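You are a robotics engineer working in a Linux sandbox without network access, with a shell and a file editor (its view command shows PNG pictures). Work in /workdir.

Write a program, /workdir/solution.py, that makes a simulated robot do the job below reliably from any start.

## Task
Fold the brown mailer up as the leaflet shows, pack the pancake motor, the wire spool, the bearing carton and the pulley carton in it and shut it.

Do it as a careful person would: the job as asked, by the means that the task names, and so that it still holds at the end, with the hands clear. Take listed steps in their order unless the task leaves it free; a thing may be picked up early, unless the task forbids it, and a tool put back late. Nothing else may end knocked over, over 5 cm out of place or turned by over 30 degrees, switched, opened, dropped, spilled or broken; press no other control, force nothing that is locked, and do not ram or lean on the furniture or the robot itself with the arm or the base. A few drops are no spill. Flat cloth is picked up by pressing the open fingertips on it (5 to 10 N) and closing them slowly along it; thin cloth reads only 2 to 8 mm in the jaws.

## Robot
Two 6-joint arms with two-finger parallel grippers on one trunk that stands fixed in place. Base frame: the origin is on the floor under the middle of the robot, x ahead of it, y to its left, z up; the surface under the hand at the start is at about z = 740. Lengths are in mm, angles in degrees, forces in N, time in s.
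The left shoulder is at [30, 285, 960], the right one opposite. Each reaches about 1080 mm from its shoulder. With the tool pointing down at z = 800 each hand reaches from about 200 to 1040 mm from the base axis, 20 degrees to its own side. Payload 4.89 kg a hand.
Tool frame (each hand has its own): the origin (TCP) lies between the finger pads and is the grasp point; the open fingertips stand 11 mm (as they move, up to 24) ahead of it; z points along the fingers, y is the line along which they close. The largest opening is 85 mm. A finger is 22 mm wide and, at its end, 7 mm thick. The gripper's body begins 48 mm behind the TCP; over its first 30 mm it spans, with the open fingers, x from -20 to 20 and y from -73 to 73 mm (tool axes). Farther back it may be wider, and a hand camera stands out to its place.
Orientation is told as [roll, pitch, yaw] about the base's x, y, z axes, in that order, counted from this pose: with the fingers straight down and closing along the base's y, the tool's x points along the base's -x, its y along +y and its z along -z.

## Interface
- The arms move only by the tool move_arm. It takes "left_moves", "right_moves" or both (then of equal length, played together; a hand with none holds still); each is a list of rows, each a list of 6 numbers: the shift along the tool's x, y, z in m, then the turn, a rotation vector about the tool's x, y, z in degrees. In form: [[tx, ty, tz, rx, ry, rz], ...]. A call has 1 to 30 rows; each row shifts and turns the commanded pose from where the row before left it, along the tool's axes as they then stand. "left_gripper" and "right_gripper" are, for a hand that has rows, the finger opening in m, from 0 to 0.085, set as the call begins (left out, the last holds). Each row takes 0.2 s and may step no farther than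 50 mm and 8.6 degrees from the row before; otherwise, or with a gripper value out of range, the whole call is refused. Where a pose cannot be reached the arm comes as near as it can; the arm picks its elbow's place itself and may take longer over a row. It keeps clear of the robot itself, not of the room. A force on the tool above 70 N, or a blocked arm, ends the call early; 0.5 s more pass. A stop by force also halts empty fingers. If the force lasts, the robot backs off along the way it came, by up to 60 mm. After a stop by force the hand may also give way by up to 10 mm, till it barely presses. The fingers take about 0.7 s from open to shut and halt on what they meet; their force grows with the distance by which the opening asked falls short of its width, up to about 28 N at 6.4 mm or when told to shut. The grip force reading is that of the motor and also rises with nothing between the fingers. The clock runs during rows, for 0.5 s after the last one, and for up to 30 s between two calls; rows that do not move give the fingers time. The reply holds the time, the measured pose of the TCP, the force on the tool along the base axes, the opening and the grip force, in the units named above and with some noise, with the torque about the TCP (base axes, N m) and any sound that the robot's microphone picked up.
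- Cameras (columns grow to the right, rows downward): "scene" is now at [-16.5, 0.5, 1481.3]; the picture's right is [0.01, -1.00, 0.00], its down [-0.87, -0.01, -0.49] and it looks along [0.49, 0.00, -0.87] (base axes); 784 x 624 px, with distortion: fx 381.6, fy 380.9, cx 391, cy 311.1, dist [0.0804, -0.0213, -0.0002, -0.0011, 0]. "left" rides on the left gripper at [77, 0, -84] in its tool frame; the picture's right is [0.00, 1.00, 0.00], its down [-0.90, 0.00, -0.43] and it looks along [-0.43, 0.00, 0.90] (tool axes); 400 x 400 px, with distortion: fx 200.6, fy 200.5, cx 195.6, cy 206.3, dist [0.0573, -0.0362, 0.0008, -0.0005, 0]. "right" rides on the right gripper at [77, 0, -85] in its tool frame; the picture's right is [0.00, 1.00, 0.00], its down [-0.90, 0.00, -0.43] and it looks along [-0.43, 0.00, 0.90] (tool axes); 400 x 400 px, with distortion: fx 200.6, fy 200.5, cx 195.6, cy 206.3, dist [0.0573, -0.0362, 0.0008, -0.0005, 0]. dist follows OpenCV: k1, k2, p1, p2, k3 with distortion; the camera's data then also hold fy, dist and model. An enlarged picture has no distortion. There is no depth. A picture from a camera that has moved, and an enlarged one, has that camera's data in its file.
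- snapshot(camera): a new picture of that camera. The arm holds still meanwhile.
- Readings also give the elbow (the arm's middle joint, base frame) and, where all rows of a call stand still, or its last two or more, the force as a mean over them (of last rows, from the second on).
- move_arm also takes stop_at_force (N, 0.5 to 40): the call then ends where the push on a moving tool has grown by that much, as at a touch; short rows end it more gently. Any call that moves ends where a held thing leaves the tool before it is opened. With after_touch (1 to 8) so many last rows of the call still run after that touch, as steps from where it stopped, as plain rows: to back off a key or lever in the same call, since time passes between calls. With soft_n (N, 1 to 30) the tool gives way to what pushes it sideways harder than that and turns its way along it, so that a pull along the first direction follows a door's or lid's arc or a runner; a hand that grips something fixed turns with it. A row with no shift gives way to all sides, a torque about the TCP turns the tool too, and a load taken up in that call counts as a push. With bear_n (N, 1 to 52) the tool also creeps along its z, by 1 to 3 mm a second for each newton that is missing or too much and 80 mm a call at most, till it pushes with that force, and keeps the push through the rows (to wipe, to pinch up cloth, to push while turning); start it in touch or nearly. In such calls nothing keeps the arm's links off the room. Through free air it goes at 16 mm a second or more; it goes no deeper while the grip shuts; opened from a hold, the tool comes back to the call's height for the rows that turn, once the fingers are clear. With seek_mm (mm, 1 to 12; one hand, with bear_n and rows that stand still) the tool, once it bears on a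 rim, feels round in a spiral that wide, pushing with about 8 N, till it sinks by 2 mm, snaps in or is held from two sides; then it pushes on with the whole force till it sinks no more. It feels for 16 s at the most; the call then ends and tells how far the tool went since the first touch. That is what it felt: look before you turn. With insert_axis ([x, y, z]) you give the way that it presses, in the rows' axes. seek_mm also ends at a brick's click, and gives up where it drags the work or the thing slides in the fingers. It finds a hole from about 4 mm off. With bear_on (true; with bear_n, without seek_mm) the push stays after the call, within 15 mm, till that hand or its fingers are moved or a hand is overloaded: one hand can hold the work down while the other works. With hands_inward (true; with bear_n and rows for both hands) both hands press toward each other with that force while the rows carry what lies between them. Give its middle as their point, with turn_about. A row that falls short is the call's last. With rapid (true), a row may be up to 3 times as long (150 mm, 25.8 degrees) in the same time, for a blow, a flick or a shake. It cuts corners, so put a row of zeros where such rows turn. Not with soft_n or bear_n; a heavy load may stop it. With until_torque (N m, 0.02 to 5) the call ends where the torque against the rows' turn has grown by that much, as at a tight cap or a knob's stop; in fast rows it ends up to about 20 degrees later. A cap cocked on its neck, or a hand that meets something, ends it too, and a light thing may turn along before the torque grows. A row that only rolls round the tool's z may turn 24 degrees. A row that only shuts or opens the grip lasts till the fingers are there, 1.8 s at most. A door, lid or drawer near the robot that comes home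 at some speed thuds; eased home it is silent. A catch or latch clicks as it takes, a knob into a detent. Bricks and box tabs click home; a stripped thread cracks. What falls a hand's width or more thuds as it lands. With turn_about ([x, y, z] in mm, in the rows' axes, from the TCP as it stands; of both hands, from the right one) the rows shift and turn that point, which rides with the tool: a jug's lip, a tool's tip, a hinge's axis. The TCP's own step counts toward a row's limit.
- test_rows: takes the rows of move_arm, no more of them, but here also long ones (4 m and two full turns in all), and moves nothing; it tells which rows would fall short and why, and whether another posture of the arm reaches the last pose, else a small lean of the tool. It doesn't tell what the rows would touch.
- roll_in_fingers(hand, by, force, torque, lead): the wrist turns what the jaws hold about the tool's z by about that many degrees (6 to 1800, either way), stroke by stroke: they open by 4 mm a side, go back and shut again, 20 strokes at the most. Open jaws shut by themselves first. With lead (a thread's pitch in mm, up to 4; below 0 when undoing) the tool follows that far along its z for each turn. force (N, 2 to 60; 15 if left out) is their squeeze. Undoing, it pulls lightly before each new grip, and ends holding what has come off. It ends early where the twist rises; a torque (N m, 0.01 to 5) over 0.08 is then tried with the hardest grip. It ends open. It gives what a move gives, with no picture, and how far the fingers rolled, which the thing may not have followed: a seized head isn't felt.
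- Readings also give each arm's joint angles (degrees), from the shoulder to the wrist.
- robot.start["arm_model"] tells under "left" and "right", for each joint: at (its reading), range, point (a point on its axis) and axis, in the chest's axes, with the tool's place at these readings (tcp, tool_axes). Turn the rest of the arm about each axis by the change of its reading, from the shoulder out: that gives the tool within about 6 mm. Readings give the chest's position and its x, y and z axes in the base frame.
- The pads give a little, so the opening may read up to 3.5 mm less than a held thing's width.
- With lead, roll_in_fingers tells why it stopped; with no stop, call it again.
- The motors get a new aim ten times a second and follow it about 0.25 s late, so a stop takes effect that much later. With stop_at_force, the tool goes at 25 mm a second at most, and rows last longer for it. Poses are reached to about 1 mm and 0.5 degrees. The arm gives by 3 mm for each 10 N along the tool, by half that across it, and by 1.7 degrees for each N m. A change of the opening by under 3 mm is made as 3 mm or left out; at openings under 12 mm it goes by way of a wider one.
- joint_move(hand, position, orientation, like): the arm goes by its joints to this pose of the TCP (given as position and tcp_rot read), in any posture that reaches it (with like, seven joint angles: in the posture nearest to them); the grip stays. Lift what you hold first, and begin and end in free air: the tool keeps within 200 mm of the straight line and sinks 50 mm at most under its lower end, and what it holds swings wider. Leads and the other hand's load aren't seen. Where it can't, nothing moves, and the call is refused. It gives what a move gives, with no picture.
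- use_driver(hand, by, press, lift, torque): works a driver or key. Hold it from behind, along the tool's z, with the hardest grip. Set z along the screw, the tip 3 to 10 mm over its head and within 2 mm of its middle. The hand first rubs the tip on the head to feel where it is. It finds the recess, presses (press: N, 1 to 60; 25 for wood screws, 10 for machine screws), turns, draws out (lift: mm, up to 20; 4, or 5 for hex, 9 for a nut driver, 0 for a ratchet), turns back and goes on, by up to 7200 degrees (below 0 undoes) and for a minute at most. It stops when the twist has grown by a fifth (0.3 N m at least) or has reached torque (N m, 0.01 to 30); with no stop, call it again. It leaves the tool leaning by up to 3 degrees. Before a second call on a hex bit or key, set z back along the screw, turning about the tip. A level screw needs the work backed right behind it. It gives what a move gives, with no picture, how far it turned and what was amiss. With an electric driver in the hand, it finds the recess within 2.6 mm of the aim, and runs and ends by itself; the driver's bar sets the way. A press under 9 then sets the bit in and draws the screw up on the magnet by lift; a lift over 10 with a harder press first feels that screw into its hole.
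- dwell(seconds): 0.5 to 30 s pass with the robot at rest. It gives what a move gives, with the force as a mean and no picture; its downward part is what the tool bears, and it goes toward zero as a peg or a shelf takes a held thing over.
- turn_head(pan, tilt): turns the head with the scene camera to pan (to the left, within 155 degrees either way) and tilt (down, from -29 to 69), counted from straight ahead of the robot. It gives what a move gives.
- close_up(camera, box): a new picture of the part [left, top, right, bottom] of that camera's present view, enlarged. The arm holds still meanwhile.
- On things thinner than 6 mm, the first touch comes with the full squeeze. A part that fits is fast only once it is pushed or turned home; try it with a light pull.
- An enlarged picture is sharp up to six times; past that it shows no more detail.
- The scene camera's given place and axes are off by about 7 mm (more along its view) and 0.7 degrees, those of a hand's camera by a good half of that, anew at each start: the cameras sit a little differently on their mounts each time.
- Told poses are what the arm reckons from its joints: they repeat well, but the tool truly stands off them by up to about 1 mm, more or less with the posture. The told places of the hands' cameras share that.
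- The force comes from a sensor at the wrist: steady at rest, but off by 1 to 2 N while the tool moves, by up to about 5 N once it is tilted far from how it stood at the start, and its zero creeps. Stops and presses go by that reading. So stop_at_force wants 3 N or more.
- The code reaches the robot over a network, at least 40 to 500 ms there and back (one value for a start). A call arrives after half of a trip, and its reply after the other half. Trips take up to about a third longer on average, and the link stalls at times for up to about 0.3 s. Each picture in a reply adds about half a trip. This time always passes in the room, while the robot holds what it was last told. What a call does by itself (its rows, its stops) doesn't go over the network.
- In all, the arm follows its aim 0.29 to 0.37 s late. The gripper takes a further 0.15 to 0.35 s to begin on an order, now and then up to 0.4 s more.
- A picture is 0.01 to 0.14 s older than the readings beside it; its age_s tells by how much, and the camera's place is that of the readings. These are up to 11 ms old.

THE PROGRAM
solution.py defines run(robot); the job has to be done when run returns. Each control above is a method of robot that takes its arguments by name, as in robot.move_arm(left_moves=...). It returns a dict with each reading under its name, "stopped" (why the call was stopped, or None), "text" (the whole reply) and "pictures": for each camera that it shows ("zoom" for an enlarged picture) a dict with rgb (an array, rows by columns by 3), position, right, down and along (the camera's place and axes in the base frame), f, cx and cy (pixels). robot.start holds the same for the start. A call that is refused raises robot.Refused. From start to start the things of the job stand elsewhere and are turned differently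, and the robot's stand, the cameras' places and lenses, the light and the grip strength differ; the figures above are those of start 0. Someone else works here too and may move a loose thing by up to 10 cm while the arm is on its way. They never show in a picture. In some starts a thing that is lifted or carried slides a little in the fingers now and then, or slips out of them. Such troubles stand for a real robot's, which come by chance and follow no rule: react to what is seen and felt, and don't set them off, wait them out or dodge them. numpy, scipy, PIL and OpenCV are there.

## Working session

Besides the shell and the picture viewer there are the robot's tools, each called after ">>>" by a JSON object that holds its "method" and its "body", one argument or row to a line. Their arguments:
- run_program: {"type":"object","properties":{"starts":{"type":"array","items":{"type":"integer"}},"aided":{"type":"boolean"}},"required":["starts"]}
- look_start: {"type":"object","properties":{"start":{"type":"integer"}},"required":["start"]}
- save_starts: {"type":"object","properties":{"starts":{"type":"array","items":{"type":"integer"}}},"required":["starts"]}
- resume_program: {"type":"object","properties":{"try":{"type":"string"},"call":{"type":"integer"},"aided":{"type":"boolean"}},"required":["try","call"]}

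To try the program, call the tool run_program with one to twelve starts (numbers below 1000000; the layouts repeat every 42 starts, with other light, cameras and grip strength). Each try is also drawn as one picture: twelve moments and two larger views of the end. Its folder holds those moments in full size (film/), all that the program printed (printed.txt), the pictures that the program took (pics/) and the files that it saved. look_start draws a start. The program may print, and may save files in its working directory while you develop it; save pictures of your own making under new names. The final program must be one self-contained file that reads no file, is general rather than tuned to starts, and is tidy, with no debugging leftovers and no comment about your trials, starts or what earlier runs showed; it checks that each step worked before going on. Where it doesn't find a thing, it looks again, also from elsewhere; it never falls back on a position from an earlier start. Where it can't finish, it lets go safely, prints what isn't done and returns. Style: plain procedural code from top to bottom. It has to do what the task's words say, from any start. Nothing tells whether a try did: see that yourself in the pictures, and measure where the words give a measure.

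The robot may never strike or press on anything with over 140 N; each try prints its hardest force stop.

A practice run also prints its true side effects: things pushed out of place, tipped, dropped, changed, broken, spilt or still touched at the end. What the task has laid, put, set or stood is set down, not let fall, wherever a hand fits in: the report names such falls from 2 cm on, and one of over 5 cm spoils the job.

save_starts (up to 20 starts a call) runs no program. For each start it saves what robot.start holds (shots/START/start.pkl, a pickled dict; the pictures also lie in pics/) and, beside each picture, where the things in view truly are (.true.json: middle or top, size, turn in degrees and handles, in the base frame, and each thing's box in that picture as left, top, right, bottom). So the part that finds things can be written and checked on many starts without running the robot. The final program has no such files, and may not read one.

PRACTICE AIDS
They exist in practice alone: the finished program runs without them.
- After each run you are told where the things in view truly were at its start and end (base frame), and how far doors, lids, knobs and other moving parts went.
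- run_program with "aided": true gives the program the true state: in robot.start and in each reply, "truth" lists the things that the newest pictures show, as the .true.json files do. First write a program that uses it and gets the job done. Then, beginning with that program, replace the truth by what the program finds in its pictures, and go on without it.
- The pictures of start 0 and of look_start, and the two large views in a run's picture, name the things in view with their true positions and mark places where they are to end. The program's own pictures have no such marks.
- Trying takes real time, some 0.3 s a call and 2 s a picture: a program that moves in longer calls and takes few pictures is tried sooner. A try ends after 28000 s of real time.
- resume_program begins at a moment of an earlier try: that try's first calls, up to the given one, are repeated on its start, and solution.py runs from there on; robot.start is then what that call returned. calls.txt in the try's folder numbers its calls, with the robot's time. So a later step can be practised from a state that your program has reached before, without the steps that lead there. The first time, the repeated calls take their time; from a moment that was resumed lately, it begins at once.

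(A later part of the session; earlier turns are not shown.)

View /workdir/tmp/in73.png

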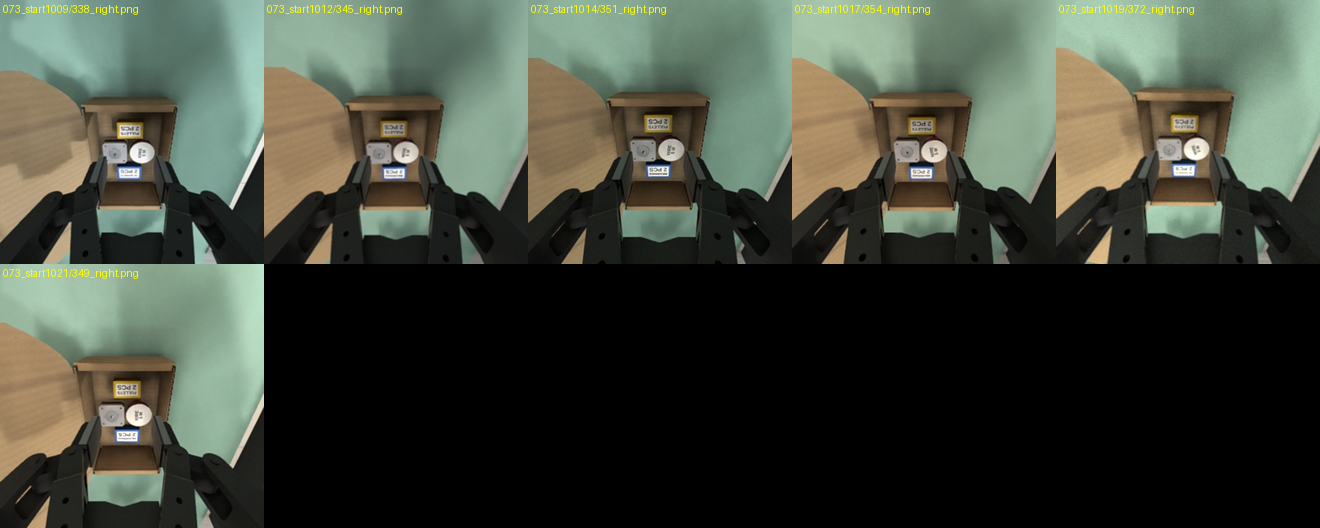

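View /workdir/tmp/ends.png

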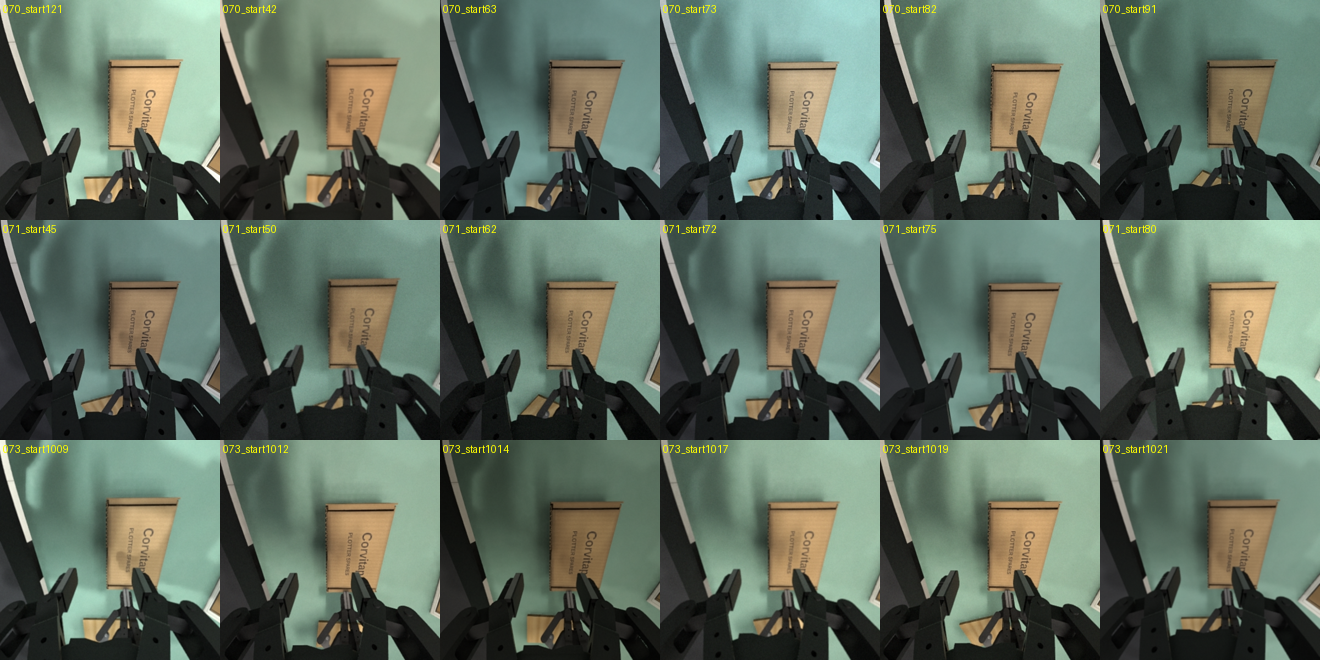

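```bash
cd /workdir && cmp solution.py tmp/final_v6.py && cmp solution.py runs/073_start1021/solution.py && echo "final = tested version"; grep -n "open(\|pickle\|truth\|sleep\|TODO\|debug" solution.py; python3 -m pyflakes solution.py 2>&1 | head -3; grep -h "Trying" runs/07[013]_start*/printed.txt | sed 's/.*: //' | sort | uniq -c
```

```text
final = tested version
python3.13: No module named pyflakes
      1 a hand met something.
      4 it is no longer where it was.
      5 it slipped from the fingers.
      1 the finger missed the edge of the flap.
      1 the fingers missed it.
      1 the tabs did not click in.
```

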